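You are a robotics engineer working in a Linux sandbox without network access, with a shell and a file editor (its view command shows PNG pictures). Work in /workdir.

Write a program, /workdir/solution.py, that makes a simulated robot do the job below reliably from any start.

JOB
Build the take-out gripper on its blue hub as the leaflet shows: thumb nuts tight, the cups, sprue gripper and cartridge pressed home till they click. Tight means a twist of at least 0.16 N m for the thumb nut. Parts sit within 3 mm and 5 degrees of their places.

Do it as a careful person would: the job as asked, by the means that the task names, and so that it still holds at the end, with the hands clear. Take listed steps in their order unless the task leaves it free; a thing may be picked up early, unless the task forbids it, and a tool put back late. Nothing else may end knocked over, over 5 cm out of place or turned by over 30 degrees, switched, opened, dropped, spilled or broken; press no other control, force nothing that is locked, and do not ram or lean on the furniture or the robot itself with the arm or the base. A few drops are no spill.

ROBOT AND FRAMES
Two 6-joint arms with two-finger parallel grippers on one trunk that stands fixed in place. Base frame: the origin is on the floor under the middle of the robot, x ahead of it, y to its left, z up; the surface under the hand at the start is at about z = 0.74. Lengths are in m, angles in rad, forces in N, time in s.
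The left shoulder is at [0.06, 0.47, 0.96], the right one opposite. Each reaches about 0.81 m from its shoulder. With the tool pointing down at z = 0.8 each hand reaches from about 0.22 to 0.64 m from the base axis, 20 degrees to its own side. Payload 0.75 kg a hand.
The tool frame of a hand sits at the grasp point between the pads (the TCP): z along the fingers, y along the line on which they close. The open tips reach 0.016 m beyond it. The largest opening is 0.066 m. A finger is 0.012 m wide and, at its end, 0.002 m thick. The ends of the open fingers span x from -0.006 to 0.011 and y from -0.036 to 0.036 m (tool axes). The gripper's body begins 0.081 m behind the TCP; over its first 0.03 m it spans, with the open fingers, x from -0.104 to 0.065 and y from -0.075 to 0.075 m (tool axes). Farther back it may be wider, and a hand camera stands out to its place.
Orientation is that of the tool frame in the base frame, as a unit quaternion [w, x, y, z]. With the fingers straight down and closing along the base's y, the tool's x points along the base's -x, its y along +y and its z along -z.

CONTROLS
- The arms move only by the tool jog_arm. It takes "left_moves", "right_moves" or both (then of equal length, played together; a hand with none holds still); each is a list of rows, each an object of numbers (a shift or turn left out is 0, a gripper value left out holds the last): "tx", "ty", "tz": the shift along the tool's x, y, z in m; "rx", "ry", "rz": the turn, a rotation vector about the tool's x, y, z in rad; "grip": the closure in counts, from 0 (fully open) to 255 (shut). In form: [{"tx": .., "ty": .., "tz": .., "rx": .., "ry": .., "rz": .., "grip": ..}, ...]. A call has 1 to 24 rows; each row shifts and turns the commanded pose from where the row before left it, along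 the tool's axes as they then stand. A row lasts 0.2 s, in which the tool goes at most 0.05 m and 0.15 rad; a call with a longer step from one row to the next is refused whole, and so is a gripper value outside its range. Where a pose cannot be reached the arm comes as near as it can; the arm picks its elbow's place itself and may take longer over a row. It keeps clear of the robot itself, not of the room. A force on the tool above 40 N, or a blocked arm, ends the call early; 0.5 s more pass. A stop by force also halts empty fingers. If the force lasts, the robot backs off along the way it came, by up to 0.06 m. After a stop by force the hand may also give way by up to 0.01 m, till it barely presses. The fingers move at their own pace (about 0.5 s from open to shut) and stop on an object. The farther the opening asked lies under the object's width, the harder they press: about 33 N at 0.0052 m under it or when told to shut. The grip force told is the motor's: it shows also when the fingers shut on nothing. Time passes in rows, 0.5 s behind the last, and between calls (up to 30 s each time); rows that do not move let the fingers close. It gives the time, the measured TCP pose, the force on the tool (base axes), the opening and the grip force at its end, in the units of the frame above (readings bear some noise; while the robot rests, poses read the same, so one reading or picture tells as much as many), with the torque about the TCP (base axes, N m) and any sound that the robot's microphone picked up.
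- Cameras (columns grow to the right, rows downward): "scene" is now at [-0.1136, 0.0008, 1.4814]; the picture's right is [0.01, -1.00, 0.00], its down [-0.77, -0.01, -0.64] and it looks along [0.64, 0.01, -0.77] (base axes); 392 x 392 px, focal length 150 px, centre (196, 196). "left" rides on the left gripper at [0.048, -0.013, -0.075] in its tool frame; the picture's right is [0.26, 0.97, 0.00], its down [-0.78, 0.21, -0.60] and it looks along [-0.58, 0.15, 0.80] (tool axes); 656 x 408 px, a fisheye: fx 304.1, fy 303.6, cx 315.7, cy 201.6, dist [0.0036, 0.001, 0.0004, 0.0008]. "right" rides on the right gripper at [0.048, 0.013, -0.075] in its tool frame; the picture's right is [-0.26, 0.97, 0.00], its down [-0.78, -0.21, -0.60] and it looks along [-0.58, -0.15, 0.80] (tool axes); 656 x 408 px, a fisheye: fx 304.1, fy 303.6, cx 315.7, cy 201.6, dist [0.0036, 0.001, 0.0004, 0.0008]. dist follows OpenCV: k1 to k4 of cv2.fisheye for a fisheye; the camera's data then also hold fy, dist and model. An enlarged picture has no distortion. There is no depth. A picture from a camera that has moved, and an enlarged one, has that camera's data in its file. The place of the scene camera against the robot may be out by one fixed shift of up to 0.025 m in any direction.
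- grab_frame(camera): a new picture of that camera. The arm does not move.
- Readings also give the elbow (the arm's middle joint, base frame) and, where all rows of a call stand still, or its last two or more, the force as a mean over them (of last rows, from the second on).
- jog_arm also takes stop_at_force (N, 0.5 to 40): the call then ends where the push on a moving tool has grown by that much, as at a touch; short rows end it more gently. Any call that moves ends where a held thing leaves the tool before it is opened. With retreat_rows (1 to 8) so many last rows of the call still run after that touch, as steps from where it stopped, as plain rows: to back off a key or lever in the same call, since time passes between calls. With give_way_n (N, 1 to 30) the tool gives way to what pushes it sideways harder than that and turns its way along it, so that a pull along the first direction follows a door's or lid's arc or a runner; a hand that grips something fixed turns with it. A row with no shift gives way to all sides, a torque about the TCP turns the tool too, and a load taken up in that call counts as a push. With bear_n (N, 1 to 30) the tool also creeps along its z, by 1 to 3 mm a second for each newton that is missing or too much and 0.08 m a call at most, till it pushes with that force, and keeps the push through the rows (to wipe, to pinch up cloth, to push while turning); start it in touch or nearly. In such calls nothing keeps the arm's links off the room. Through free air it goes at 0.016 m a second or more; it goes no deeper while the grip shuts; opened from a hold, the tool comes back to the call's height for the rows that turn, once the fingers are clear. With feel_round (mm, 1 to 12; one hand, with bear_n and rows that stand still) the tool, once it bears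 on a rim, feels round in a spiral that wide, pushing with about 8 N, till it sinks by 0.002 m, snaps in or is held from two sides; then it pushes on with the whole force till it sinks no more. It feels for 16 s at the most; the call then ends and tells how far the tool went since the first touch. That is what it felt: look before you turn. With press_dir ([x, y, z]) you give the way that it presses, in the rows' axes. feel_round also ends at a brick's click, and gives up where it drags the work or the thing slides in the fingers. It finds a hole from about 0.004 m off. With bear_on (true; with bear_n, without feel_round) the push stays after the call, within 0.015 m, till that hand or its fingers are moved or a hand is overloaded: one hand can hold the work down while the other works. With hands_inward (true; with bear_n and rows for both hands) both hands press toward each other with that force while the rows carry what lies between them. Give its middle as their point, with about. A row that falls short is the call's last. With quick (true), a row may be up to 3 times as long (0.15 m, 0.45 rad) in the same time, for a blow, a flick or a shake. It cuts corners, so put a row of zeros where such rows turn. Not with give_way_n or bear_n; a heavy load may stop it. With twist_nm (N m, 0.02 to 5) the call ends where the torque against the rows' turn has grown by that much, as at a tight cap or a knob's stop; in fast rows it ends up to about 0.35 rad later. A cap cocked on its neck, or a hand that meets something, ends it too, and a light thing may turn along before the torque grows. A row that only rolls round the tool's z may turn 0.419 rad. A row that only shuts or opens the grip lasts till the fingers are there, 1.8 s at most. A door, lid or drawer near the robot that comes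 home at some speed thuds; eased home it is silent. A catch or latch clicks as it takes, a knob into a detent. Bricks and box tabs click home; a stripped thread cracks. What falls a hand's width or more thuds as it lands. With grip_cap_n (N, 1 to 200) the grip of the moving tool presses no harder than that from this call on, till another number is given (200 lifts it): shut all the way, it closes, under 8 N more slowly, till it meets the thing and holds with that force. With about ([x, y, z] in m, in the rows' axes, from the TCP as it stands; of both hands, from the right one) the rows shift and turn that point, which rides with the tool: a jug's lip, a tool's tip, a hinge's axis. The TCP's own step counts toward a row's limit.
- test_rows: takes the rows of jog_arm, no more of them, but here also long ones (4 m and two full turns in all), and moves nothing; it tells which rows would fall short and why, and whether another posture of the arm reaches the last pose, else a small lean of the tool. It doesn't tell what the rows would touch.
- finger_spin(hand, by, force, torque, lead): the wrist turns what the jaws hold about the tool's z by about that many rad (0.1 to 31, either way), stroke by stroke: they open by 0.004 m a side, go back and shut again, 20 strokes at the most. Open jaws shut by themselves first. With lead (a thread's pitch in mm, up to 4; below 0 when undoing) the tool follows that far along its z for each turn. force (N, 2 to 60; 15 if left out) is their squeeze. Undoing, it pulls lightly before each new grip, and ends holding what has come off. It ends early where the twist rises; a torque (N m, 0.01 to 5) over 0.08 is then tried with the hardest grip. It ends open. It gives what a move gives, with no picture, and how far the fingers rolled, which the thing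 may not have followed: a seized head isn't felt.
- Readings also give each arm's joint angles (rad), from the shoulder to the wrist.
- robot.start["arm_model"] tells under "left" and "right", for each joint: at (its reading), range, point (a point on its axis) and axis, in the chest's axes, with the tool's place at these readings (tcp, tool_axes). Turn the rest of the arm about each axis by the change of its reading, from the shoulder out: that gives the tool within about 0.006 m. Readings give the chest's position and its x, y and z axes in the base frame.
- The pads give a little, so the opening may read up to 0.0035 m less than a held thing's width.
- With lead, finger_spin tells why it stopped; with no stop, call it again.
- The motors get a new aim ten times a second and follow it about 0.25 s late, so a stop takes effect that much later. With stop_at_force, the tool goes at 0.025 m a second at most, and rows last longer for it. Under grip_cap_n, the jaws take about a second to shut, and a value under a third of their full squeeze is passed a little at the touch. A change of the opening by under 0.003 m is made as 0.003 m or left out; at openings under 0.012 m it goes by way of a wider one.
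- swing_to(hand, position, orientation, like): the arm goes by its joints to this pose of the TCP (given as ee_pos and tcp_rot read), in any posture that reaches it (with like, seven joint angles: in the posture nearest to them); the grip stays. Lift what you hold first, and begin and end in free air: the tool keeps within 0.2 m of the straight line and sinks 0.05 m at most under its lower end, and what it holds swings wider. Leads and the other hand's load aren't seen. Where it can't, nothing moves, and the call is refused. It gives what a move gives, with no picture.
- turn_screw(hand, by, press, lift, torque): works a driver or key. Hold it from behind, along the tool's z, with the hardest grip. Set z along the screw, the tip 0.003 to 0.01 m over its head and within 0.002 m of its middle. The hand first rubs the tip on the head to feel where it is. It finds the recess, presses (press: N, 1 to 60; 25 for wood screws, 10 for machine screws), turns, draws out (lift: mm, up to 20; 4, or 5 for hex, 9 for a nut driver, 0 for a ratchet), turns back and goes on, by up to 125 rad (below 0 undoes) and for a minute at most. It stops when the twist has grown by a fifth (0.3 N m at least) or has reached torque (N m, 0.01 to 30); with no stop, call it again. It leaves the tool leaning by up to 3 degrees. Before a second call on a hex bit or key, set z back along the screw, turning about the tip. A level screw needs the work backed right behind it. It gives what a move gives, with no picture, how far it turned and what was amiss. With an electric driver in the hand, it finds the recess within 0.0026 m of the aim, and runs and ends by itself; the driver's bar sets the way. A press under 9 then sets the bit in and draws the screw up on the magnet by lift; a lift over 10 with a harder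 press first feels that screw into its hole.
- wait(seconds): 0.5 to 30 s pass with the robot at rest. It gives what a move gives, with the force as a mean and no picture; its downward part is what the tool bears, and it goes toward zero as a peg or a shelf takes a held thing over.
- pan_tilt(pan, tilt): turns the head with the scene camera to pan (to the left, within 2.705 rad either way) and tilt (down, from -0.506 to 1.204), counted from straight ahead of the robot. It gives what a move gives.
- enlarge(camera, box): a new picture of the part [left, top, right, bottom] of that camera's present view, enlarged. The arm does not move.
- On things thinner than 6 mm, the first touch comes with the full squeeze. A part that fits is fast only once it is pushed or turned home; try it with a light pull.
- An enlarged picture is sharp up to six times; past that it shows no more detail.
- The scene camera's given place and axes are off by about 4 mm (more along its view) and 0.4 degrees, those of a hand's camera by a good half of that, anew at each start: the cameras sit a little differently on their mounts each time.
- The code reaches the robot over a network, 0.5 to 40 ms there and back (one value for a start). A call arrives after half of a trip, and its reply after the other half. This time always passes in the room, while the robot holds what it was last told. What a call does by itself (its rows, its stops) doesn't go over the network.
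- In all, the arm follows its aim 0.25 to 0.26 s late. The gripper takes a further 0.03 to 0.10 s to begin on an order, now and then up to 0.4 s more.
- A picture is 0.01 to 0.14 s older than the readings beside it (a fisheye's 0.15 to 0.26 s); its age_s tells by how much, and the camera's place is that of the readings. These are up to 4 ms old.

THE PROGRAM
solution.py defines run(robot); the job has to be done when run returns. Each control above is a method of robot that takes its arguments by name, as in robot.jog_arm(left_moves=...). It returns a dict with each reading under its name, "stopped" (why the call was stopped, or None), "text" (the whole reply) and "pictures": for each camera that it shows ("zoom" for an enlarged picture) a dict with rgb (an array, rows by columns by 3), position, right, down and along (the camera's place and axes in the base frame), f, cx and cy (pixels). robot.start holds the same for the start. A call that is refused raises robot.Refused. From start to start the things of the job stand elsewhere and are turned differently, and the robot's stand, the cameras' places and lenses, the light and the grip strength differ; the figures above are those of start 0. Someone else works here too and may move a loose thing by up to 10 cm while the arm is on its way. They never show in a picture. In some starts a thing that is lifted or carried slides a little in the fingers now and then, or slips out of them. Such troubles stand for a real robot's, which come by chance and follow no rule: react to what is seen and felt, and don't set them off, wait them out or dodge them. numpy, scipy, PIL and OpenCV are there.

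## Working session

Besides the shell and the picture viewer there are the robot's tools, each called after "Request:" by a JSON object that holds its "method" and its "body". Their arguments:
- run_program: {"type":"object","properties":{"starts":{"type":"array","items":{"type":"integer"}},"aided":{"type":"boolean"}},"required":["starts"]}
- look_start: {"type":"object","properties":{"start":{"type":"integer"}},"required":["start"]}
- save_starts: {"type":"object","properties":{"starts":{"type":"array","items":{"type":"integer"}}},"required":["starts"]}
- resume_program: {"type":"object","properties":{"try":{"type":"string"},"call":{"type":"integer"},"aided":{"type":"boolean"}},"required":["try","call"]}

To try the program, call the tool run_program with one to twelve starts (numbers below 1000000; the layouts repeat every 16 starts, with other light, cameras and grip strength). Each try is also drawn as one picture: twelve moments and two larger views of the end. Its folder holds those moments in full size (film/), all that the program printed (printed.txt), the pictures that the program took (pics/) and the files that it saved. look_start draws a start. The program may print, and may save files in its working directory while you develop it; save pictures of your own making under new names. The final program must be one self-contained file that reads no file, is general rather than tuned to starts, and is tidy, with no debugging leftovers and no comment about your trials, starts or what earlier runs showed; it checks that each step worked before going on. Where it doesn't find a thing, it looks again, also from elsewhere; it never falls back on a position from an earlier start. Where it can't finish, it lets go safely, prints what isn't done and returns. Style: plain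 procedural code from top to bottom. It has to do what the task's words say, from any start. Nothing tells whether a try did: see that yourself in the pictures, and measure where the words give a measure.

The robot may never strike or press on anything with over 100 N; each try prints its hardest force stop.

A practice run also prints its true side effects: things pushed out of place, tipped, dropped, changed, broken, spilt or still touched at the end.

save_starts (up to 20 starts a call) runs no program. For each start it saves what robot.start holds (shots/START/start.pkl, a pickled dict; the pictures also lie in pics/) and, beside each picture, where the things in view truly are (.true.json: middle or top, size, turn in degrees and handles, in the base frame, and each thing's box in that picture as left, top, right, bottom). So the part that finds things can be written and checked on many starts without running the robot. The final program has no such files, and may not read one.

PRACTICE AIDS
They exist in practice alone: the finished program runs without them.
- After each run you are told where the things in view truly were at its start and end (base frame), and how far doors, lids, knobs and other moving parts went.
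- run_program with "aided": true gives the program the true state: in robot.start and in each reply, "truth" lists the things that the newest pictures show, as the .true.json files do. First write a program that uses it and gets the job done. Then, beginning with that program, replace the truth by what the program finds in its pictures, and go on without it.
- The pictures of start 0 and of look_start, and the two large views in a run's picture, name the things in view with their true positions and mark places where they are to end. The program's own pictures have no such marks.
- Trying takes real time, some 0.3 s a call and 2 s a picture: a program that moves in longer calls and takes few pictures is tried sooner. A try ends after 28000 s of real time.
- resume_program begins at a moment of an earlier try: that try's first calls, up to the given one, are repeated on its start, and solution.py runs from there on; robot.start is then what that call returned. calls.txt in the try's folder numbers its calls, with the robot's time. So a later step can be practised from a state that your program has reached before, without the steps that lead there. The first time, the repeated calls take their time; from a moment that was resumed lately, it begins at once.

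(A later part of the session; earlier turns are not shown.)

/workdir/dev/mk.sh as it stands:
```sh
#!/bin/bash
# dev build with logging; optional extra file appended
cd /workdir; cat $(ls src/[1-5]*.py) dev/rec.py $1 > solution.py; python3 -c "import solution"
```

```bash
cd /workdir && cat src/45_scene* src/50_handling*
```

```text
# ---------------------------------------------------------------- searching the bench

BENCH = np.array([(x, y, TABLE) for x in (0.26, 0.84) for y in (-0.47, 0.40)])    # where the hands can work, base frame
TILE = 65


def bench_picture(robot):
    """One sharp picture of the bench from the head, pieced together from enlarged ones."""
    whole = robot.grab_frame(camera="scene")["pictures"]["scene"]
    pixels = project(make_view(whole, camera_pose(whole)), BENCH)
    low, high = pixels.min(0).astype(int), pixels.max(0).astype(int)
    zoom = whole["rgb"].shape[1] / TILE
    centre = (np.array([whole["cx"], whole["cy"]]) - low) * zoom
    size = tuple(int(v) for v in (high - low) * zoom)
    rgb = np.zeros(size[::-1] + (3,), np.uint8)
    lefts, tops = (np.linspace(a - 1, b + 1 - TILE, (b - a) // (TILE - 2) + 1).astype(int).tolist() for a, b in zip(low, high))
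    for left in lefts:
        for top in tops:
            tile = robot.enlarge(camera="scene", box=[left, top, left + TILE, top + TILE])["pictures"]["zoom"]
            shift = np.c_[np.eye(2), centre - [tile["cx"], tile["cy"]]]
            cv2.warpAffine(np.asarray(tile["rgb"], np.uint8), shift, size, rgb, borderMode=cv2.BORDER_TRANSPARENT)
    return dict(whole, rgb=rgb, f=tile["f"], cx=centre[0], cy=centre[1])


def nearest_paint(colours):
    return np.argmin([np.sum(((colours - paint) / COLOUR_SPREAD) ** 2, -1) for paint in COLOURS[:WOOD + 1]], axis=0)


def paints_near(view):
    """For each pixel, one bit for each of the plain colours that shows at it or next to it."""
    if "paints" not in view:
        paint = nearest_paint(view["colours"])
        bits = sum(cv2.dilate((paint == k).astype(np.uint16), np.ones((3, 3))) << k for k in range(WOOD + 1))
        view["paints"] = np.pad(bits, 1)
    return view["paints"]


def agreement(view, edges, shifts):
    """For each shift of the edge points: the share of them that have the right colours on both sides."""
    paints = paints_near(view)
    pixels = project(view, edges["points"] + shifts[:, None])
    bit, right = 1 << nearest_paint(COLOURS), True
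    for side, own, other in ((-2.5, edges["first"], edges["second"]), (2.5, edges["second"], edges["first"])):
        at = np.clip(pixels + side * edges["normals"] + 1.5, 0, np.array(paints.shape[::-1]) - 1).astype(int)
        allowed = np.where(np.isin(own, (GROUND, ALU)), ~bit[other], bit[own])     # bare metal mirrors anything
        right = right & (paints[at[..., 1], at[..., 0]] & allowed > 0)
    return right.mean(1)


def likeness(view, shape, T, others):
    """How much of what should show of the shape at that pose does show; little if most of it is hidden."""
    edges, unhidden = (visible_edges(view, [(shape, T)], around, 3) for around in (others, []))
    if len(edges["points"]) < max(10, 0.35 * len(unhidden["points"])):
        return 0.0
    return agreement(view, edges, np.zeros((1, 3)))[0]


def candidates(view, shape, rests, places, count):
    """The poses, out of the rests shifted to the places, at which the shape fits the view best."""
    middle, rated = places.mean(0), []
    for rest in rests:
        edges = visible_edges(view, [(shape, shifted(rest, middle))], [], 3)
        shifts = places - middle
        for size, keep in ((10, 1500), (120, 60)) if len(edges["points"]) else ():
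            pick = np.linspace(0, len(edges["points"]) - 1, size).astype(int)
            scores = agreement(view, {key: value[pick] for key, value in edges.items()}, shifts)
            best = np.argsort(-scores)[:keep]
            shifts = shifts[best]
        rated += [(score, shifted(rest, middle + shift)) for score, shift in zip(scores[best], shifts) if score > 0.35]
    chosen = []
    for _, T in sorted(rated, key=lambda pair: -pair[0]):
        if len(chosen) < count and all(norm(T[:3, 3] - other[:3, 3]) > 0.012 for other in chosen):
            chosen.append(T)
    return chosen


def grid(corners, step):
    low, high = corners.min(0), corners.max(0)
    return np.array([(x, y, low[2]) for x in np.arange(low[0], high[0], step) for y in np.arange(low[1], high[1], step)])


def all_round(rest, step, span=360, first=0):
    return [upright((0, 0, 0), yaw) @ rest for yaw in np.arange(first, first + span, step) * DEG]


# ---------------------------------------------------------------- things, and ways between them

OVER_ALL = 0.09          # fingertips this high pass over any loose thing


def make_thing(name, T):
    return {"name": name, "shape": SHAPES[name], "pose": T, "fitted": name == "hub"}


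def standing(things, *but):
    return [(thing["shape"], thing["pose"]) for thing in things if not any(thing is other for other in but)]


def loose(things, name):
    return [thing for thing in things if thing["name"] == name and not thing["fitted"]]


def tips_of(tool):
    return (tool @ PINCH)[:3, 3]


def held_pose(arm):
    return tool_pose(arm) @ arm["held"]["grip"]


def raised(arm, tool, height):
    """The tool's pose, lifted if need be till the fingertips are that high."""
    return within_reach(arm, shifted(tool, UP * max(0, height - tips_of(tool)[2])))


def room(points, T, obstacles, enough):
    points = apply(T, points)
    return min(points[:, 2].min(), clearance(points, obstacles, enough))


def go(arm, *stops, **options):
    """A move that nothing should stop."""
    stopped = move(arm, *stops, **options)
    if stopped:
        raise Trouble("the %s hand was stopped: %s" % (arm["hand"], stopped))


def travel(arm, goal, things, margin=12 * MM):
    """Go up, across and down to the goal, clear of the things; a load goes no higher than that takes."""
    start, end, held = tool_pose(arm), joints_for(arm, goal), arm["held"]
    if end is None:
        raise Trouble("the %s hand cannot reach where it has to go" % arm["hand"])
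    points, obstacles = hand_points(arm["width"]), standing(things, held)
    if held is not None:
        points = np.r_[points, apply(held["grip"], POINTS[held["name"]])]
    first, last = tips_of(start), tips_of(goal)
    count = int(max(norm(last - first) / 0.015, np.abs(end - arm["q"]).max() / 0.1)) + 2
    line = [pose(place, tool_pose(arm, q)[:3, :3]) @ inv(PINCH)
            for place, q in zip(np.linspace(first, last, count), np.linspace(arm["q"], end, count))]
    heights = []
    for T in line:
        lift = max(0.0, OVER_ALL - tips_of(T)[2]) if held is None else 0.0
        while lift < 0.25 and room(points, within_reach(arm, shifted(T, UP * lift)), obstacles, margin) < margin:
            lift += 0.006
        heights.append(T[2, 3] + lift)
    heights = np.array([max(heights[max(k - 1, 0):k + 2]) for k in range(count)])
    heights = np.minimum(np.maximum.accumulate(heights), np.maximum.accumulate(heights[::-1])[::-1])
    up = [shifted(start, UP * lift) for lift in np.arange(0.015, heights[0] - start[2, 3], 0.015)]
    down = [shifted(goal, UP * lift) for lift in np.arange(0.015, heights[-1] - goal[2, 3], 0.015)][::-1]
    across = [shifted(T, UP * (height - T[2, 3])) for T, height in zip(line, heights)]
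    go(arm, *[within_reach(arm, T) for T in up + across + down], goal, speed=0.15, rests=2)


def beside(arm, x, y, z):
    """The hand pointing down at a place given in the base frame, y counted toward the arm's own side."""
    return arm["base"] @ hand_pose([x, y if arm["hand"] == "left" else -y, z], 0, 0)


def park(arm, things):
    home = beside(arm, *PARKING)
    if norm(tips_of(tool_pose(arm)) - tips_of(home)) > 0.04:
        travel(arm, home, things)


def refit(view, shape, T, others, reach, rise):
    """A standing thing's pose, shifted and turned (and raised by about rise) to fit the view; the share of edges found."""
    foot = pose(T[:3, 3])
    pieces = [(shape, inv(foot) @ T)]
    spread = [4 * MM, 4 * MM, rise, 0.3 * DEG, 0.3 * DEG, 4 * DEG]
    foot, share, _ = fit(view, pieces, foot, spread, others, reach)
    foot, share, _ = fit(view, pieces, foot, spread, others)
    return upright(foot[:3, 3], yaw_of(foot)) @ pieces[0][1], share


def locate(arm, thing, things, reach=8 * MM):
    """Correct a standing thing's pose from a picture of the hand's camera; False if it isn't there."""
    view = look(arm, corners(standing([thing])))
    others = standing(things, thing) + fingers(arm, tool_pose(arm))
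    T, share = refit(view, thing["shape"], thing["pose"], others, reach, 1 * MM)
    debug(view, [(thing["shape"], T)], others, "locate %s %.2f %s" % (thing["name"], share, mmdeg(inv(thing["pose"]) @ T)))  # DBG
    if share > 0.5:
        thing["pose"] = T
    return share > 0.5


def measure_grip(arm, things):
    """Correct the held thing's pose in the hand; False if the camera doesn't make it out."""
    held, tool = arm["held"], tool_pose(arm)
    others = standing(things, held) + fingers(arm, tool)
    view = look(arm, corners([(held["shape"], held_pose(arm))]), 15)
    pinch, pieces = tool @ PINCH, [(held["shape"], inv(PINCH) @ held["grip"])]
    spread = np.array([2 * MM, 0.7 * MM, 2 * MM, 1.5 * DEG, 4 * DEG, 1.5 * DEG])
    T, share, _ = fit(view, pieces, pinch, spread, others, 5 * MM)
    T, share, _ = fit(view, pieces, T, spread, others)
    log("     free", "%.2f" % share, mmdeg(inv(pinch) @ T))  # DBG
    size = np.linalg.norm(apply(pieces[0][1], POINTS[held["name"]]), axis=1).max()
    if norm(pose_step(inv(pinch) @ T)[3:]) * size < 1.0 * MM:          # too slight a turn to be sure of
        T, share, _ = fit(view, pieces, pose(T[:3, 3], pinch[:3, :3]), spread * [1, 1, 1, 0.001, 0.001, 0.001], others)
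    debug(view, [(held["shape"], T @ pieces[0][1])], others, "grip %s %.2f %s" % (held["name"], share, mmdeg(inv(pinch) @ T)))  # DBG
    if share > 0.5:
        held["grip"] = inv(tool) @ T @ pieces[0][1]
    return share > 0.5
```

```bash
cd /workdir && cat src/52_survey* src/55_plan*
```

```text
# ---------------------------------------------------------------- finding the things

# For each thing: how many there are, and the ways in which it may stand.
KINDS = {"leaflet": (1, all_round(np.eye(4), 2, 40, -20)),
         "peg board": (1, all_round(np.eye(4), 4, 90)),
         "parts block": (1, all_round(np.eye(4), 4, 180, -90)),
         "cup rail": (2, all_round(np.eye(4), 4, 180, -90)),
         "thumb nut": (2, [np.eye(4)]),
         "suction cup": (4, [pose(UP * 0.010)]),
         "sprue gripper": (1, all_round(pose(UP * 0.018), 10, 180, -90)),
         "vacuum cartridge": (1, [pose(UP * 0.018)])}
PARKING = (0.28, 0.40, 1.0)
LOOKOUTS = [("left", (0.30, 0.10, 1.0)), ("right", (0.30, 0.15, 1.0)), ("left", (0.45, 0.20, 0.98)), ("right", (0.45, 0.25, 0.98))]
# Where each hand looks at the hub from: the fingertips' place, heading and tilt.
HUB_LOOKS = {"left": [((-0.07, 0.08, 0.15), -45, 10), ((-0.14, 0.04, 0.15), -25, 25),
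                      ((0.0, 0.10, 0.16), -85, 35), ((-0.14, 0.10, 0.13), -35, 30)],
             "right": [((-0.05, -0.05, 0.16), 45, 10), ((-0.12, -0.01, 0.14), 0, 10), ((-0.042, 0, 0.13), 90, 5),
                       ((0.042, 0, 0.13), 90, 30), ((0.042, 0, 0.125), 40, 24), ((0.06, 0.03, 0.135), 30, 35),
                       ((0.0, 0, 0.13), 0, 20), ((-0.04, -0.04, 0.14), 45, 5)]}


def bench_view(head, arms, things, lookout):
    """A view of the bench, from the head or from a hand at a lookout, and what of the hands is in its way."""
    for arm in arms.values():
        park(arm, things)
    if lookout is None:
        picture = bench_picture(head["robot"])
        hands = [piece for arm in arms.values() for piece in fingers(arm, tool_pose(arm)) + [(PALM, tool_pose(arm))]]
        return make_view(picture, head["base"] @ camera_pose(picture), colour_cast(picture)), hands
    arm = arms[lookout[0]]
    travel(arm, within_reach(arm, beside(arm, *lookout[1])), things)
    return look(arm, tips_of(tool_pose(arm))[None], 500), fingers(arm, tool_pose(arm))


def bench_places(head):
    return grid(apply(head["base"], BENCH) * [1, 1, 0], 3 * MM)


def find_hub(head, arms):
    """Make the hub's frame the world's."""
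    for lookout in [None, None] + LOOKOUTS:
        view, hands = bench_view(head, arms, [], lookout)
        for guess in candidates(view, HUB, all_round(np.eye(4), 3, 90, -45), bench_places(head), 2):
            spread = [0.01, 0.01, 0.012, 0.4 * DEG, 0.4 * DEG, 3 * DEG]
            hub, share, _ = fit(view, [(HUB, np.eye(4))], guess, spread, hands, 6 * MM)
            debug(view, [(HUB, hub)], hands, "find hub %.2f %s" % (share, mmdeg(hub)))  # DBG
            if share > 0.7:
                head["base"] = inv(hub) @ head["base"]
                for arm in arms.values():
                    arm["base"] = inv(upright(hub[:3, 3] * [1, 1, 0], yaw_of(hub))) @ arm["base"]
                return make_thing("hub", np.eye(4))
    raise Trouble("the hub was not found")


def spot(view, places, things, hands):
    """Add to the things those that are missing from them and show in the view at one of the places."""
    for name, (count, rests) in KINDS.items():
        shape, missing = SHAPES[name], count - sum(thing["name"] == name for thing in things)
        others, rated = standing(things) + hands, []
        for T in candidates(view, shape, rests, places, 6 + 3 * missing) if missing else []:
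            if likeness(view, shape, T, others) > 0.35:
                T = refit(view, shape, T, others, 4 * MM, 0.01 * MM)[0]
                rated.append((likeness(view, shape, T, others), T))
        for score, T in sorted(rated, key=lambda pair: -pair[0]):
            apart = clearance(apply(T, [solid["middle"] for solid in shape if solid["sharp"]]), standing(things)) > 0
            if score > 0.62 and apart and missing:
                log("  found", name, "%.2f" % score, mmdeg(T))  # DBG
                things.append(make_thing(name, T))
                missing -= 1


def survey(head, arms, things, wanted):
    """Bring the things up to date, and look from elsewhere too till a loose part of the wanted name is among them."""
    for lookout in [None] + LOOKOUTS:
        view, hands = bench_view(head, arms, things, lookout)
        for thing in [thing for thing in things if lookout is None and not thing["fitted"]]:
            others = standing(things, thing) + hands
            thing["pose"] = refit(view, thing["shape"], thing["pose"], others, 4 * MM, 0.01 * MM)[0]
            if likeness(view, thing["shape"], thing["pose"], others) < 0.8:
                log("  lost", thing["name"], "%.2f" % likeness(view, thing["shape"], thing["pose"], others), mmdeg(thing["pose"]))  # DBG
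                things[:] = [other for other in things if other is not thing]
        spot(view, bench_places(head), things, hands)
        debug(view, standing(things), hands, "survey %d" % len(things))  # DBG
        if loose(things, wanted):
            return
    raise Trouble("no loose %s was found" % wanted)


def get_ready(head, arms, things):
    """Find the hub and the parts, and let each hand learn where it truly is."""
    for arm in arms.values():
        swing(arm, joints_for(arm, beside(arm, *PARKING), arm["q"]))
    head["robot"].pan_tilt(pan=0.0, tilt=0.85)
    things.append(find_hub(head, arms))
    survey(head, arms, things, "cup rail")
    for hand, arm in arms.items():
        set_jaws(arm, OPEN)
        for x, y in ((0.28, 0.30), (0.32, 0.22), (0.26, 0.14), (0.36, 0.30)):
            travel(arm, beside(arm, x, y, TABLE + 0.2), things)
            if calibrate_camera(arm):
                break
        else:
            raise Trouble("the %s camera does not make out its fingers" % hand)
        for place, heading, tilt in HUB_LOOKS[hand]:
            go(arm, within_reach(arm, hand_pose(place, heading * DEG, tilt * DEG)), speed=0.2, rests=3)
            sight_hub(arm, standing(things, things[0]))
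        log(hand, "map", arm["map"] * 1000)  # DBG
        if len(arm["sightings"]) < len(HUB_LOOKS[hand]) / 2:
            raise Trouble("the %s camera does not make out the hub" % hand)
        park(arm, things)


# ---------------------------------------------------------------- choosing how to hold a part

ANY = np.arange(-180, 180, 10) * DEG
HALF = np.array([0, np.pi])
# A hold: the part's point that comes between the fingertips, its width there, and the hand's possible headings to it.
HOLDS = {"cup rail": [((0, 0, 0.0125), 0.020, HALF + np.pi / 2)],
         "thumb nut": [((0, 0, 0.0095), 0.0236, ANY)],
         "suction cup": [((0, 0, 0.017), 0.030, ANY)],
         "sprue gripper": [((0, 0, 0.046), 0.020, HALF)],
         "vacuum cartridge": [((0, 0, 0.032), 0.016, ANY)]}
STEM_HOLDS = [((0, side * STEM, 0.050), 0.015, ANY) for side in (-1, 1)]
# How far above its seat a part is when it begins to enter it.
ENTRY = {"cup rail": 0.0317, "thumb nut": 0.0117, "suction cup": 0.0068, "sprue gripper": 0.012, "vacuum cartridge": 0.012}
TILTS = np.arange(0, 56, 3) * DEG
TAKE_GAP = 0.012
LEAVE_GAP = 0.006
HOVER = 0.025
ROOMY = 8 * MM


def merit(arm, T, width, obstacles, rise):
    """How good a pose is to work in: its clearance, less something for a twisted wrist. -1 if it is out of reach."""
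    to_wrist = T[:3, 3] + UP * rise - WRIST * T[:3, 2] - shoulder(arm)
    aside = abs(wrap(heading_of(T) - np.arctan2(to_wrist[1], to_wrist[0])))
    q = joints_for(arm, T) if norm(to_wrist) < REACH and aside < 95 * DEG else None
    if q is None or q[4] < 0.4:
        return -1.0
    points = apply(T, hand_points(width))
    clear = min(points[:, 2].min() + 4 * MM, clearance(points, obstacles, ROOMY))
    return clear - (abs(q[3]) + 0.5 * aside + 10 * max(0, 0.6 - q[4])) * MM


def plan_carry(arm, thing, starts, goals, holds, things, rise):
    """The best way to take the thing at one of the starts and to have it at one of the goals, or rise above it."""
    obstacles, known, best = standing(things, thing), {}, {"merit": -1.0, "clear": -1.0}
    ways = [(point, width, heading) for point, width, headings in holds for heading in headings]

    def best_of(poses, hold, width, rise):
        rated = []
        for T in poses:
            key = (*np.round((T @ hold)[:3].ravel(), 4), width)
            if key not in known:
                known[key] = merit(arm, T @ hold, width, obstacles, rise)
            rated.append(known[key])
        return max(rated), poses[int(np.argmax(rated))]

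    for tilt in TILTS:
        for point, width, heading in ways if ROOMY - 4 * MM * tilt > best["merit"] else []:
            hold = hand_pose(point, heading, tilt)
            leaving, goal = best_of(goals, hold, width + LEAVE_GAP, rise)
            if leaving > -1 and 0.7 * leaving + 0.3 * ROOMY - 4 * MM * tilt > best["merit"]:
                taking, start = best_of(starts, hold, width + TAKE_GAP, HOVER)
                value = 0.7 * min(taking, leaving) + 0.3 * max(taking, leaving) - 4 * MM * tilt
                if taking > -1 and value > best["merit"]:
                    best = {"merit": value, "clear": min(taking, leaving), "arm": arm, "thing": thing,
                            "start": start, "goal": goal, "hold": hold, "width": width}
    return best


def turned(name, T):
    """The poses that are as good as T for a part of that name."""
    return [T @ upright((0, 0, 0), turn) for turn in (ANY if HOLDS[name][0][2] is ANY else HALF)]


def free_spots(arms, thing, things):
    """Poses on the bare table that both hands can reach."""
    middle = (shoulder(arms["left"]) + shoulder(arms["right"])) / 2 * [1, 1, 0]
    yaws = [0] if HOLDS[thing["name"]][0][2] is ANY else np.arange(-20, 41, 10) * DEG
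    spots = [upright(middle + [x, y, 0], yaw) for x in (0.24, 0.27, 0.30) for y in (-0.05, -0.02, 0.01, 0.04) for yaw in yaws]
    return [T for T in spots if clearance(apply(T, POINTS[thing["name"]]), standing(things, thing), 0.02) >= 0.02]


def plan_part(arms, things, name, seat):
    """The next carry for a part of that name: to its seat, or first to where the right hand can take it well."""
    right, goals, rise, options = arms["right"], turned(name, seat), ENTRY[name] + 0.010, []
    for thing in loose(things, name):
        direct = plan_carry(right, thing, [thing["pose"]], goals, HOLDS[name], things, rise)
        options.append((direct["merit"] + 3 * MM, dict(direct, to_seat=True)))
        spots = free_spots(arms, thing, things) if name in ("cup rail", "thumb nut") else []
        second = plan_carry(right, thing, spots, goals, HOLDS[name], things, rise) if spots else direct
        for arm in arms.values() if second["merit"] > direct["merit"] + 3 * MM else []:
            holds = HOLDS[name] + (STEM_HOLDS if name == "cup rail" else [])
            first = plan_carry(arm, thing, [thing["pose"]], turned(name, second["start"]), holds, things, HOVER)
            value = 0.7 * min(first["merit"], second["merit"]) + 0.3 * max(first["merit"], second["merit"])
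            options.append((value, dict(first, to_seat=False)))
    plan = max(options, key=lambda option: option[0])[1]
    log("plan", name, [(round(v * 1000, 1), p["to_seat"]) for v, p in options], sh(plan))  # DBG
    if plan["clear"] < -4 * MM:
        raise Trouble("there is no way to take a %s" % name)
    return plan


def plan_strokes(arm, place, width, obstacles):
    """The tilt and the two headings between which the hand can turn a nut at that place the farthest."""
    best, headings = (-1.0, 0.0, 0.0, 0.0), np.arange(-50, 136, 5) * DEG
    for tilt in np.arange(0, 31, 1.5) * DEG:
        merits = np.array([merit(arm, hand_pose(place, heading, tilt), width, obstacles, 0) for heading in headings])
        for first in range(len(headings)):
            for last in range(first + 3, min(first + 19, len(headings))):
                value = (last - first) * 0.25 * MM + min(merits[first:last + 1].min(), 3 * MM) * 1.5 - 4 * MM * tilt
                best = max(best, (value, tilt, headings[last], headings[first]))
    return best[1:]
```

```bash
cd /workdir && cat src/58_job*
```

```text
# ---------------------------------------------------------------- taking and putting down

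def take(plan, things):
    """Check from above that the part is still there, grip it and lift it."""
    arm, thing, hold = plan["arm"], plan["thing"], plan["hold"]
    set_jaws(arm, plan["width"] + TAKE_GAP)
    T = thing["pose"] @ hold
    back = np.clip((OVER_ALL - tips_of(T)[2]) / -T[2, 2], HOVER, 0.13)
    travel(arm, raised(arm, T @ pose([0, 0, -back]), OVER_ALL), things)
    if not locate(arm, thing, things):
        raise Trouble("the %s is not where it was" % thing["name"])
    travel(arm, within_reach(arm, shifted(thing["pose"] @ hold, UP * HOVER)), things)
    if not locate(arm, thing, things):
        raise Trouble("the %s is not where it was" % thing["name"])
    T = thing["pose"] @ hold
    go(arm, shifted(T, UP * 0.015), T, speed=0.05)
    settle(arm, T, 1.0 * MM)
    set_jaws(arm, 0)
    log("closed", arm["width"], arm["squeeze"], (tool_pose(arm) - T)[:3, 3] * 1000, arm["force"])  # DBG
    if not holds_part(plan):
        raise Trouble("the fingers missed the %s" % thing["name"])
    thing["grip"] = inv(tool_pose(arm)) @ thing["pose"]
    thing["grip"][1, 3] -= apply(thing["grip"], tips_of(hold))[1]
    thing["origin"], arm["held"] = thing["pose"], thing
    go(arm, within_reach(arm, shifted(tool_pose(arm), UP * 0.02)), speed=0.04, free=False)
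    log("lifted", arm["width"], arm["force"])  # DBG
    check_grip(plan, things)


def holds_part(plan):
    return -5.5 * MM < plan["arm"]["width"] - plan["width"] < 2.5 * MM


def check_grip(plan, things):
    if not holds_part(plan):
        raise Trouble("the %s has left the fingers" % plan["thing"]["name"])
    measure_grip(plan["arm"], things)


def withdraw(arm):
    """Open the fingers a little and rise."""
    set_jaws(arm, arm["width"] + LEAVE_GAP + 2 * MM)
    arm["held"] = None
    go(arm, within_reach(arm, shifted(tool_pose(arm), UP * HOVER)), speed=0.06)


def put_down(arm, goal, things):
    thing = arm["held"]
    travel(arm, within_reach(arm, shifted(goal @ inv(thing["grip"]), UP * 0.015)), things)
    measure_grip(arm, things)
    T = goal @ inv(thing["grip"])
    go(arm, shifted(T, UP * 0.008), shifted(T, UP * -0.003), speed=0.03, free=False)
    log("down", mmdeg(inv(goal) @ held_pose(arm)), arm["force"])  # DBG
    thing["pose"] = shifted(goal, (held_pose(arm) - goal)[:3, 3] * [1, 1, 0])
    withdraw(arm)


def free_hands(arms, things):
    """After a trouble: set back what a hand still holds, and take the hands out of the way."""
    for arm in arms.values():
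        try:
            if arm["held"] is not None and arm["held"]["origin"] is not None and arm["width"] > 0.008:
                put_down(arm, arm["held"]["origin"], things)
        except (Trouble, arm["robot"].Refused) as trouble:
            print("While setting it back: %s." % trouble)
        if arm["held"] is not None or arm["squeeze"] > 5:
            withdraw(arm)
        park(arm, things)


# ---------------------------------------------------------------- seating the parts

CAPTURE = 1.0 * MM       # how far from the middle of its seat a part still slides in
FIRM = 33                # N; more than any of the push fits takes
TIGHT = 0.2              # N m
NUT_WIDTH = 0.0236


def lean_on(arm, T, force):
    """Aim at T, pushing down with about that force on what is in the way."""
    q = joints_for(arm, within_reach(arm, T, STRETCH, 5 * DEG), arm["q"])
    if q is None or send(arm, [q - lag(arm, q, arm["way"], -UP * force)], rests=2):
        raise Trouble("the %s hand could not push on" % arm["hand"])


def height_over(arm, goal):
    return held_pose(arm)[2, 3] - goal[2, 3]


def enter(plan, things):
    """Lower the held part till it has entered its seat.

    Where the part lands on the rim, the mouth is less likely to be; each try goes to the likeliest spot left."""
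    arm, thing, goal = plan["arm"], plan["thing"], plan["goal"]
    entry = ENTRY[thing["name"]]
    inside = entry - min(3 * MM, 0.25 * entry)
    spots = np.array([(x, y, 0) for x in np.arange(-16, 17) for y in np.arange(-16, 17)]) * 0.25 * MM
    catches = np.exp(-(np.linalg.norm(spots[:, None] - spots, axis=2) / CAPTURE) ** 4)
    odds = 1 / (1 + np.sum(spots ** 2, 1) / MM ** 2) ** 2
    aside = np.cross(UP, goal[:3, 3] - shoulder(arm))
    aside *= 3 * MM / norm(aside)
    trim = np.zeros(3)
    travel(arm, within_reach(arm, shifted(goal @ inv(thing["grip"]), UP * (entry + 0.012))), things)
    for number in range(24):
        if number % 3 == 0:
            check_grip(plan, things)
        spot = spots[np.argmax(catches @ odds)]
        mouth = shifted(goal, spot + trim + UP * entry) @ inv(thing["grip"])
        aim = shifted(mouth, UP * -0.002)
        go(arm, shifted(mouth, UP * 0.009 + aside), shifted(mouth, UP * 0.005), aim, speed=0.012, free=False, push=2)
        landed = (held_pose(arm)[:3, 3] - goal[:3, 3]) * [1, 1, 0]
        log("  tried", spot * 1000, "landed", landed * 1000, "%.1f" % (height_over(arm, goal) * 1000), arm["force"])  # DBG
        for force in (5, 8):
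            if height_over(arm, goal) > inside:
                lean_on(arm, aim, force)
                log("     pushed", mmdeg(inv(goal) @ held_pose(arm)), arm["force"])  # DBG
        if height_over(arm, goal) < inside:
            return
        trim -= 0.4 * (landed - spot)
        odds *= 1 - 0.7 * np.exp(-(np.linalg.norm(spots - landed, axis=1) / CAPTURE) ** 4)
        go(arm, shifted(tool_pose(arm), UP * 0.008), speed=0.03, free=False)
    raise Trouble("the %s would not enter its seat" % thing["name"])


def lower_rail(arm, goal):
    """Slide the rail down its stud till it lies between the hub's ribs."""
    home = goal @ inv(arm["held"]["grip"])
    go(arm, shifted(home, UP * 0.008), speed=0.02, free=False)
    go(arm, shifted(home, UP * -0.003), speed=0.02, free=False)
    for turn in (0, 2, -2, 4, -4, 0):
        log("  rail", mmdeg(inv(goal) @ held_pose(arm)), arm["force"])  # DBG
        if height_over(arm, goal) > 1.5 * MM:
            lean_on(arm, goal @ upright(UP * -0.002, turn * DEG) @ inv(arm["held"]["grip"]), 10)


def press(arm, home):
    """Push straight down, harder and harder, till there is a click; home is the tool's pose with the part seated."""
    for force in range(8, 61, 4):
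        if "snap" in arm["heard"] or arm["force"][2] > FIRM or tool_pose(arm)[2, 3] < home[2, 3] - 4 * MM:
            break
        lean_on(arm, home, force)
        log("     press", force, (tool_pose(arm) - home)[:3, 3] * 1000, arm["force"], arm["width"])  # DBG
    move(arm, tool_pose(arm), free=False)


def press_from_above(arm, part, seat, things):
    """Press a part that stands in its seat home with the fingertips."""
    width, height = TOPS[part["name"]]
    top = [((0, 0, height + 2 * MM), width - LEAVE_GAP, HOLDS[part["name"]][0][2])]
    plan = plan_carry(arm, part, turned(part["name"], seat), turned(part["name"], seat), top, things, HOVER)
    if plan["clear"] < -4 * MM:
        raise Trouble("there is no way to press the %s" % part["name"])
    home = shifted(plan["goal"] @ plan["hold"], UP * -4 * MM)
    set_jaws(arm, width)
    travel(arm, within_reach(arm, shifted(home, UP * HOVER)), things)
    go(arm, shifted(home, UP * 0.015), home, speed=0.015, free=False)
    press(arm, home)
    go(arm, within_reach(arm, shifted(home, UP * HOVER)), speed=0.05)


def height_in_seat(arm, part, seat, things):
    """How far above its seat the hand's camera sees the part; None if it doesn't see it there."""
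    view = look(arm, corners([(part["shape"], seat)]))
    others = standing(things, part) + fingers(arm, tool_pose(arm))
    T, share = refit(view, part["shape"], seat, others, 6 * MM, 3 * MM)
    debug(view, [(part["shape"], T)], others, "seat %s %.2f %s" % (part["name"], share, mmdeg(inv(seat) @ T)))  # DBG
    in_place = norm((T - seat)[:2, 3]) < 3.5 * MM and abs(wrap(yaw_of(T) - yaw_of(seat))) < 4 * DEG
    return T[2, 3] - seat[2, 3] if share > 0.5 and in_place else None


def arc(arm, centre, first, last, tilt, rise=0.0, pace=7 * DEG, **options):
    """Turn the hand about the upright line through centre, rising by so much half way."""
    shares = np.linspace(0, 1, int(abs(last - first) / pace) + 2)[1:]
    stops = [hand_pose(centre + UP * rise * np.sin(np.pi * s), first + s * (last - first), tilt) for s in shares]
    return move(arm, *stops, speed=0.1, **options)


def tighten(arm, nut, seat, things):
    """Run the nut down, stroke by stroke, till it is on the rail and stops three strokes, each a harder one."""
    centre = seat[:3, 3] + UP * 0.0115
    tilt, first, last = plan_strokes(arm, centre, NUT_WIDTH, standing(things, nut))
    log("strokes", tilt / DEG, first / DEG, last / DEG)  # DBG
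    set_jaws(arm, NUT_WIDTH + LEAVE_GAP)
    start = hand_pose(centre, first, tilt)
    travel(arm, within_reach(arm, shifted(start, UP * 0.02)), things)
    go(arm, start, speed=0.05)
    stops = 0
    for _ in range(int(10 * 2 * np.pi / (first - last))):
        set_jaws(arm, 0)
        if arm["width"] < NUT_WIDTH - 5 * MM:
            raise Trouble("the fingers missed the thumb nut on its stud")
        stopped = arc(arm, centre - UP * MM, first, last, tilt, pace=(3 if stops else 7) * DEG,
                      free=False, rests=0, twist_nm=TIGHT + 0.04 * stops)
        log("  stroke", stops, tips_of(tool_pose(arm)) * 1000, "h %.1f" % (heading_of(tool_pose(arm)) / DEG), arm["force"], arm["torque"], arm["width"], arm["squeeze"])  # DBG
        stops = stops + 1 if "torque" in str(stopped) or arm["torque"][2] > TIGHT + 0.05 else 0
        set_jaws(arm, NUT_WIDTH + LEAVE_GAP)
        arc(arm, centre, heading_of(tool_pose(arm)), first, tilt, 0.007 if tilt > 5 * DEG else 0)
        if stops == 3:
            height = height_in_seat(arm, nut, seat, things)
            if height is None or height < 2 * MM:
                go(arm, within_reach(arm, shifted(start, UP * HOVER)), speed=0.06)
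                return
            stops = 0
    raise Trouble("the thumb nut did not come tight")


# For pressing with the fingertips: their opening, and the height of the part's top.
TOPS = {"suction cup": (0.022, 0.025), "sprue gripper": (0.013, 0.056), "vacuum cartridge": (0.0, 0.038)}


def fit_part(head, arms, things, name, seat):
    """Bring a part of that name to its seat and make it fast there, starting afresh after any trouble."""
    arm = arms["right"]
    arm["heard"] = ""
    for _ in range(10):
        try:
            survey(head, arms, things, name)
            entered = [part for part in loose(things, name) if name != "cup rail" and norm((part["pose"] - seat)[:3, 3]) < 0.012]
            if entered:
                part, goal = entered[0], seat
            else:
                plan = plan_part(arms, things, name, seat)
                part, goal = plan["thing"], plan["goal"]
                take(plan, things)
                if not plan["to_seat"]:
                    put_down(plan["arm"], goal, things)
                    continue
                part["pose"], arm["heard"] = goal, ""
                enter(plan, things)
                part["origin"] = None
                if name == "cup rail":
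                    lower_rail(arm, goal)
                elif name in TOPS:
                    press(arm, goal @ inv(part["grip"]))
                withdraw(arm)
            if name == "thumb nut":
                tighten(arm, part, goal, things)
            elif name in TOPS and "snap" not in arm["heard"]:
                press_from_above(arm, part, goal, things)
                if "snap" not in arm["heard"]:
                    raise Trouble("the %s did not click" % name)
            height = height_in_seat(arm, part, goal, things)
            if height is None or height > 2.5 * MM:
                raise Trouble("the %s does not show in its seat" % name)
            part["pose"], part["fitted"] = goal, True
            return
        except (Trouble, arm["robot"].Refused) as trouble:
            print("Trying again: %s." % trouble)
            free_hands(arms, things)
    raise Trouble("the %s could not be fitted" % name)


# The leaflet's steps in their order, with each part's place on the hub.
STEPS = ([("cup rail", (x, 0, 0.066)) for x in (0.042, -0.042)]
         + [("thumb nut", (x, 0, 0.086)) for x in (0.042, -0.042)]
         + [("suction cup", (x, y, 0.1225)) for x in (0.042, -0.042) for y in (STEM, -STEM)]
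         + [("sprue gripper", (0, 0, 0.066)), ("vacuum cartridge", (0.0909, 0, 0.066))])


def run(robot):
    arms = {hand: make_arm(robot, hand) for hand in ("left", "right")}
    head, things, steps = {"robot": robot, "base": pose(UP * -TABLE)}, [], list(STEPS)
    try:
        get_ready(head, arms, things)
        while steps:
            checkpoint(len(STEPS) - len(steps), head, arms, things)  # DBG
            name, place = steps[0]
            fit_part(head, arms, things, name, pose(place))
            steps.pop(0)
    except (Trouble, robot.Refused) as trouble:
        print("Stopped: %s. Not done: %s." % (trouble, ", ".join(name for name, _ in steps)))
    try:
        free_hands(arms, things)
    except (Trouble, robot.Refused) as trouble:
        print("The hands are not clear: %s." % trouble)
    if not steps:
        print("The take-out gripper is built.")
```

```bash
cd /workdir && dev/mk.sh && cat dev/last.sh
```

```text
#!/bin/bash
ls -d /workdir/runs/* | sort -V | tail -1
```

Request:
{"method": "run_program", "body": {"starts": [0,1,2,3], "aided": true}}

```text
start 0: the program ran to its end; ended at 1369 s after 826 calls; force stops 0; side effects: none; picture: runs/025_start0/film.png
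truly, at the start (base frame, m): cup rail middle [0.547, 0.144, 0.771], turned -85.0 degrees; cup rail middle [0.592, 0.13, 0.771], turned -87.0 degrees; thumb nut middle [0.424, 0.143, 0.747], turned -73.0 degrees; suction cup middle [0.513, -0.211, 0.763], turned -86.0 degrees; suction cup middle [0.518, -0.275, 0.763], turned -86.0 degrees; thumb nut middle [0.487, 0.082, 0.747], turned -64.0 degrees; suction cup middle [0.577, -0.207, 0.763], turned -86.0 degrees; suction cup middle [0.581, -0.271, 0.763], turned -86.0 degrees; sprue gripper middle [0.375, -0.142, 0.78], turned -89.0 degrees; vacuum cartridge middle [0.376, -0.21, 0.771], turned -89.0 degrees; parts block middle [0.376, -0.176, 0.749], turned -89.0 degrees; peg board middle [0.547, -0.241, 0.748], turned -86.0 degrees
truly, at the end (base frame, m): cup rail middle [0.557, -0.065, 0.837], turned -90.0 degrees; cup rail middle [0.473, -0.065, 0.837], turned -90.0 degrees; thumb nut middle [0.557, -0.065, 0.833], turned -107.0 degrees; suction cup middle [0.557, -0.109, 0.876], turned -77.0 degrees; suction cup middle [0.473, -0.109, 0.876], turned -66.0 degrees; thumb nut middle [0.473, -0.065, 0.833], turned -91.0 degrees; suction cup middle [0.557, -0.022, 0.876], turned -106.0 degrees; suction cup middle [0.473, -0.022, 0.876], turned -55.0 degrees; sprue gripper middle [0.515, -0.065, 0.828], turned -89.0 degrees; vacuum cartridge middle [0.607, -0.065, 0.819], turned -150.0 degrees; parts block middle [0.374, -0.178, 0.749], turned -90.0 degrees; scrap tray middle [0.525, 0.44, 0.755], turned -90.0 degrees; filter block middle [0.485, 0.565, 0.749], turned -90.0 degrees; peg board middle [0.544, -0.242, 0.748], turned -87.0 degrees; clogged filter middle [0.615, 0.565, 0.765], turned -90.0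 degrees
[826] The take-out gripper is built.

start 1: the program ran to its end; ended at 1343 s after 808 calls; force stops 0; side effects: none; picture: runs/025_start1/film.png
truly, at the start (base frame, m): cup rail middle [0.408, 0.115, 0.771], turned -93.0 degrees; cup rail middle [0.574, 0.17, 0.771], turned -60.0 degrees; thumb nut middle [0.459, 0.183, 0.747], turned -91.0 degrees; suction cup middle [0.498, -0.185, 0.763], turned -86.0 degrees; suction cup middle [0.503, -0.249, 0.763], turned -86.0 degrees; thumb nut middle [0.486, 0.082, 0.747], turned -71.0 degrees; suction cup middle [0.562, -0.18, 0.763], turned -86.0 degrees; suction cup middle [0.567, -0.244, 0.763], turned -86.0 degrees; sprue gripper middle [0.345, -0.186, 0.78], turned -72.0 degrees; vacuum cartridge middle [0.365, -0.251, 0.771], turned -72.0 degrees; parts block middle [0.355, -0.219, 0.749], turned -72.0 degrees; peg board middle [0.532, -0.215, 0.748], turned -86.0 degrees
truly, at the end (base frame, m): cup rail middle [0.557, -0.065, 0.837], turned -90.0 degrees; cup rail middle [0.473, -0.065, 0.837], turned -90.0 degrees; thumb nut middle [0.557, -0.065, 0.833], turned -118.0 degrees; suction cup middle [0.473, -0.108, 0.876], turned -136.0 degrees; suction cup middle [0.473, -0.021, 0.876], turned -55.0 degrees; thumb nut middle [0.473, -0.065, 0.833], turned -173.0 degrees; suction cup middle [0.557, -0.022, 0.876], turned -105.0 degrees; suction cup middle [0.557, -0.109, 0.876], turned -75.0 degrees; sprue gripper middle [0.515, -0.065, 0.828], turned -90.0 degrees; vacuum cartridge middle [0.607, -0.065, 0.819], turned -15.0 degrees; parts block middle [0.357, -0.218, 0.749], turned -71.0 degrees; scrap tray middle [0.525, 0.44, 0.755], turned -90.0 degrees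; filter block middle [0.485, 0.565, 0.749], turned -90.0 degrees; peg board middle [0.531, -0.216, 0.748], turned -86.0 degrees
[366] Trying again: the thumb nut does not show in its seat.
[808] The take-out gripper is built.

start 2: the program ran to its end; ended at 1302 s after 760 calls; force stops 0; side effects: none; picture: runs/025_start2/film.png
truly, at the start (base frame, m): cup rail middle [0.527, 0.109, 0.771], turned -92.0 degrees; cup rail middle [0.574, 0.119, 0.771], turned -96.0 degrees; thumb nut middle [0.563, 0.216, 0.747], turned -123.0 degrees; suction cup middle [0.529, -0.275, 0.763], turned -89.0 degrees; suction cup middle [0.53, -0.339, 0.763], turned -89.0 degrees; thumb nut middle [0.35, 0.025, 0.747], turned -60.0 degrees; suction cup middle [0.593, -0.274, 0.763], turned -89.0 degrees; suction cup middle [0.594, -0.338, 0.763], turned -89.0 degrees; sprue gripper middle [0.391, -0.199, 0.78], turned -77.0 degrees; vacuum cartridge middle [0.407, -0.265, 0.771], turned -77.0 degrees; parts block middle [0.399, -0.232, 0.749], turned -77.0 degrees; peg board middle [0.561, -0.307, 0.748], turned -89.0 degrees
truly, at the end (base frame, m): cup rail middle [0.557, -0.065, 0.837], turned -90.0 degrees; cup rail middle [0.473, -0.064, 0.837], turned -90.0 degrees; thumb nut middle [0.473, -0.065, 0.833], turned 176.0 degrees; suction cup middle [0.473, -0.021, 0.876], turned -59.0 degrees; suction cup middle [0.557, -0.108, 0.876], turned -70.0 degrees; thumb nut middle [0.557, -0.065, 0.833], turned -30.0 degrees; suction cup middle [0.557, -0.021, 0.876], turned -99.0 degrees; suction cup middle [0.473, -0.108, 0.876], turned -59.0 degrees; sprue gripper middle [0.515, -0.065, 0.828], turned -90.0 degrees; vacuum cartridge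 middle [0.607, -0.065, 0.819], turned -133.0 degrees; parts block middle [0.398, -0.232, 0.749], turned -77.0 degrees; filter middle [0.485, 0.565, 0.771], turned -90.0 degrees; scrap tray middle [0.525, 0.44, 0.755], turned -90.0 degrees; filter block middle [0.485, 0.565, 0.749], turned -90.0 degrees; peg board middle [0.558, -0.307, 0.748], turned -89.0 degrees
[760] The take-out gripper is built.

start 3: the program ran to its end; ended at 1325 s after 780 calls; force stops 0; side effects: none; picture: runs/025_start3/film.png
truly, at the start (base frame, m): cup rail middle [0.539, 0.147, 0.771], turned -100.0 degrees; cup rail middle [0.591, 0.136, 0.771], turned -96.0 degrees; thumb nut middle [0.383, 0.169, 0.747], turned -113.0 degrees; suction cup middle [0.588, -0.274, 0.763], turned -66.0 degrees; suction cup middle [0.614, -0.332, 0.763], turned -66.0 degrees; thumb nut middle [0.399, -0.003, 0.747], turned -121.0 degrees; suction cup middle [0.646, -0.248, 0.763], turned -66.0 degrees; suction cup middle [0.672, -0.306, 0.763], turned -66.0 degrees; sprue gripper middle [0.424, -0.145, 0.78], turned -74.0 degrees; vacuum cartridge middle [0.443, -0.211, 0.771], turned -74.0 degrees; parts block middle [0.434, -0.178, 0.749], turned -74.0 degrees; peg board middle [0.63, -0.29, 0.748], turned -66.0 degrees
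truly, at the end (base frame, m): cup rail middle [0.557, -0.066, 0.837], turned -91.0 degrees; cup rail middle [0.473, -0.066, 0.837], turned -90.0 degrees; thumb nut middle [0.473, -0.065, 0.833], turned -151.0 degrees; suction cup middle [0.557, -0.109, 0.876], turned -55.0 degrees; suction cup middle [0.473, -0.022, 0.876], turned -37.0 degrees; thumb nut middle [0.557, -0.065, 0.833], turned -115.0 degrees; suction cup middle [0.557, -0.022, 0.876], turned -46.0 degrees; suction cup middle [0.473, -0.109, 0.876], turned -36.0 degrees; sprue gripper middle [0.515, -0.065, 0.828], turned -90.0 degrees; vacuum cartridge middle [0.607, -0.065, 0.819], turned -21.0 degrees; scrap tray middle [0.525, 0.44, 0.755], turned -90.0 degrees; filter block middle [0.485, 0.565, 0.749], turned -90.0 degrees; parts block middle [0.433, -0.179, 0.749], turned -73.0 degrees; clogged filter middle [0.615, 0.565, 0.765], turned -90.0 degrees
[780] The take-out gripper is built.
```

```bash
cd /workdir && cp -r src src_025 && ls runs/025_start0 | head -20 && for s in 0 1 2 3; do echo == $s; grep -E "CHECKPOINT|SAY|END|RESYNC|REFUSED|lost" runs/025_start$s/dbg.txt; done
```

```text
calls.txt
ck_0.pkl
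ck_1.pkl
ck_2.pkl
ck_3.pkl
ck_4.pkl
ck_5.pkl
ck_6.pkl
ck_7.pkl
ck_8.pkl
ck_9.pkl
d0010_find.jpg
d0017_survey.jpg
d0020_fingers.jpg
d0022_hub.jpg
d0024_hub.jpg
d0026_hub.jpg
d0028_hub.jpg
d0033_fingers.jpg
d0035_hub.jpg
== 0
CHECKPOINT 0 51 77.0 real 78 cpu 21
CHECKPOINT 1 104 None real 152 cpu 36
CHECKPOINT 2 155 None real 213 cpu 45
CHECKPOINT 3 346 None real 473 cpu 65
CHECKPOINT 4 508 None real 679 cpu 82
CHECKPOINT 5 542 None real 713 cpu 87
CHECKPOINT 6 576 None real 748 cpu 90
CHECKPOINT 7 610 None real 782 cpu 93
CHECKPOINT 8 643 None real 815 cpu 97
CHECKPOINT 9 773 None real 952 cpu 102
SAY [826] The take-out gripper is built.
END 826 real 1002 cpu 106
== 1
CHECKPOINT 0 51 76.0 real 79 cpu 21
CHECKPOINT 1 81 None real 120 cpu 28
CHECKPOINT 2 141 None real 185 cpu 36
SAY [366] Trying again: the thumb nut does not show in its seat.
CHECKPOINT 3 397 None real 510 cpu 60
CHECKPOINT 4 570 None real 746 cpu 76
CHECKPOINT 5 605 None real 784 cpu 81
CHECKPOINT 6 636 None real 817 cpu 85
CHECKPOINT 7 673 None real 855 cpu 89
CHECKPOINT 8 712 None real 900 cpu 94
CHECKPOINT 9 770 None real 953 cpu 97
SAY [808] The take-out gripper is built.
END 808 real 992 cpu 101
== 2
CHECKPOINT 0 51 75.8 real 77 cpu 20
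  lost thumb nut 0.00 [-165.24   89.85   -0.      0.      0.     -0.  ]
CHECKPOINT 1 104 None real 157 cpu 37
CHECKPOINT 2 156 None real 221 cpu 45
CHECKPOINT 3 353 None real 495 cpu 56
CHECKPOINT 4 524 None real 718 cpu 72
CHECKPOINT 5 555 None real 754 cpu 78
CHECKPOINT 6 586 None real 790 cpu 81
CHECKPOINT 7 618 None real 826 cpu 84
CHECKPOINT 8 653 None real 863 cpu 88
CHECKPOINT 9 685 None real 896 cpu 91
SAY [760] The take-out gripper is built.
END 760 real 975 cpu 95
== 3
CHECKPOINT 0 51 77.0 real 80 cpu 21
CHECKPOINT 1 108 None real 157 cpu 37
CHECKPOINT 2 163 None real 222 cpu 45
CHECKPOINT 3 366 None real 502 cpu 56
CHECKPOINT 4 535 None real 722 cpu 72
CHECKPOINT 5 568 None real 758 cpu 76
CHECKPOINT 6 599 None real 792 cpu 79
CHECKPOINT 7 639 None real 840 cpu 83
CHECKPOINT 8 679 None real 890 cpu 87
CHECKPOINT 9 740 None real 948 cpu 90
SAY [780] The take-out gripper is built.
END 780 real 990 cpu 94
```

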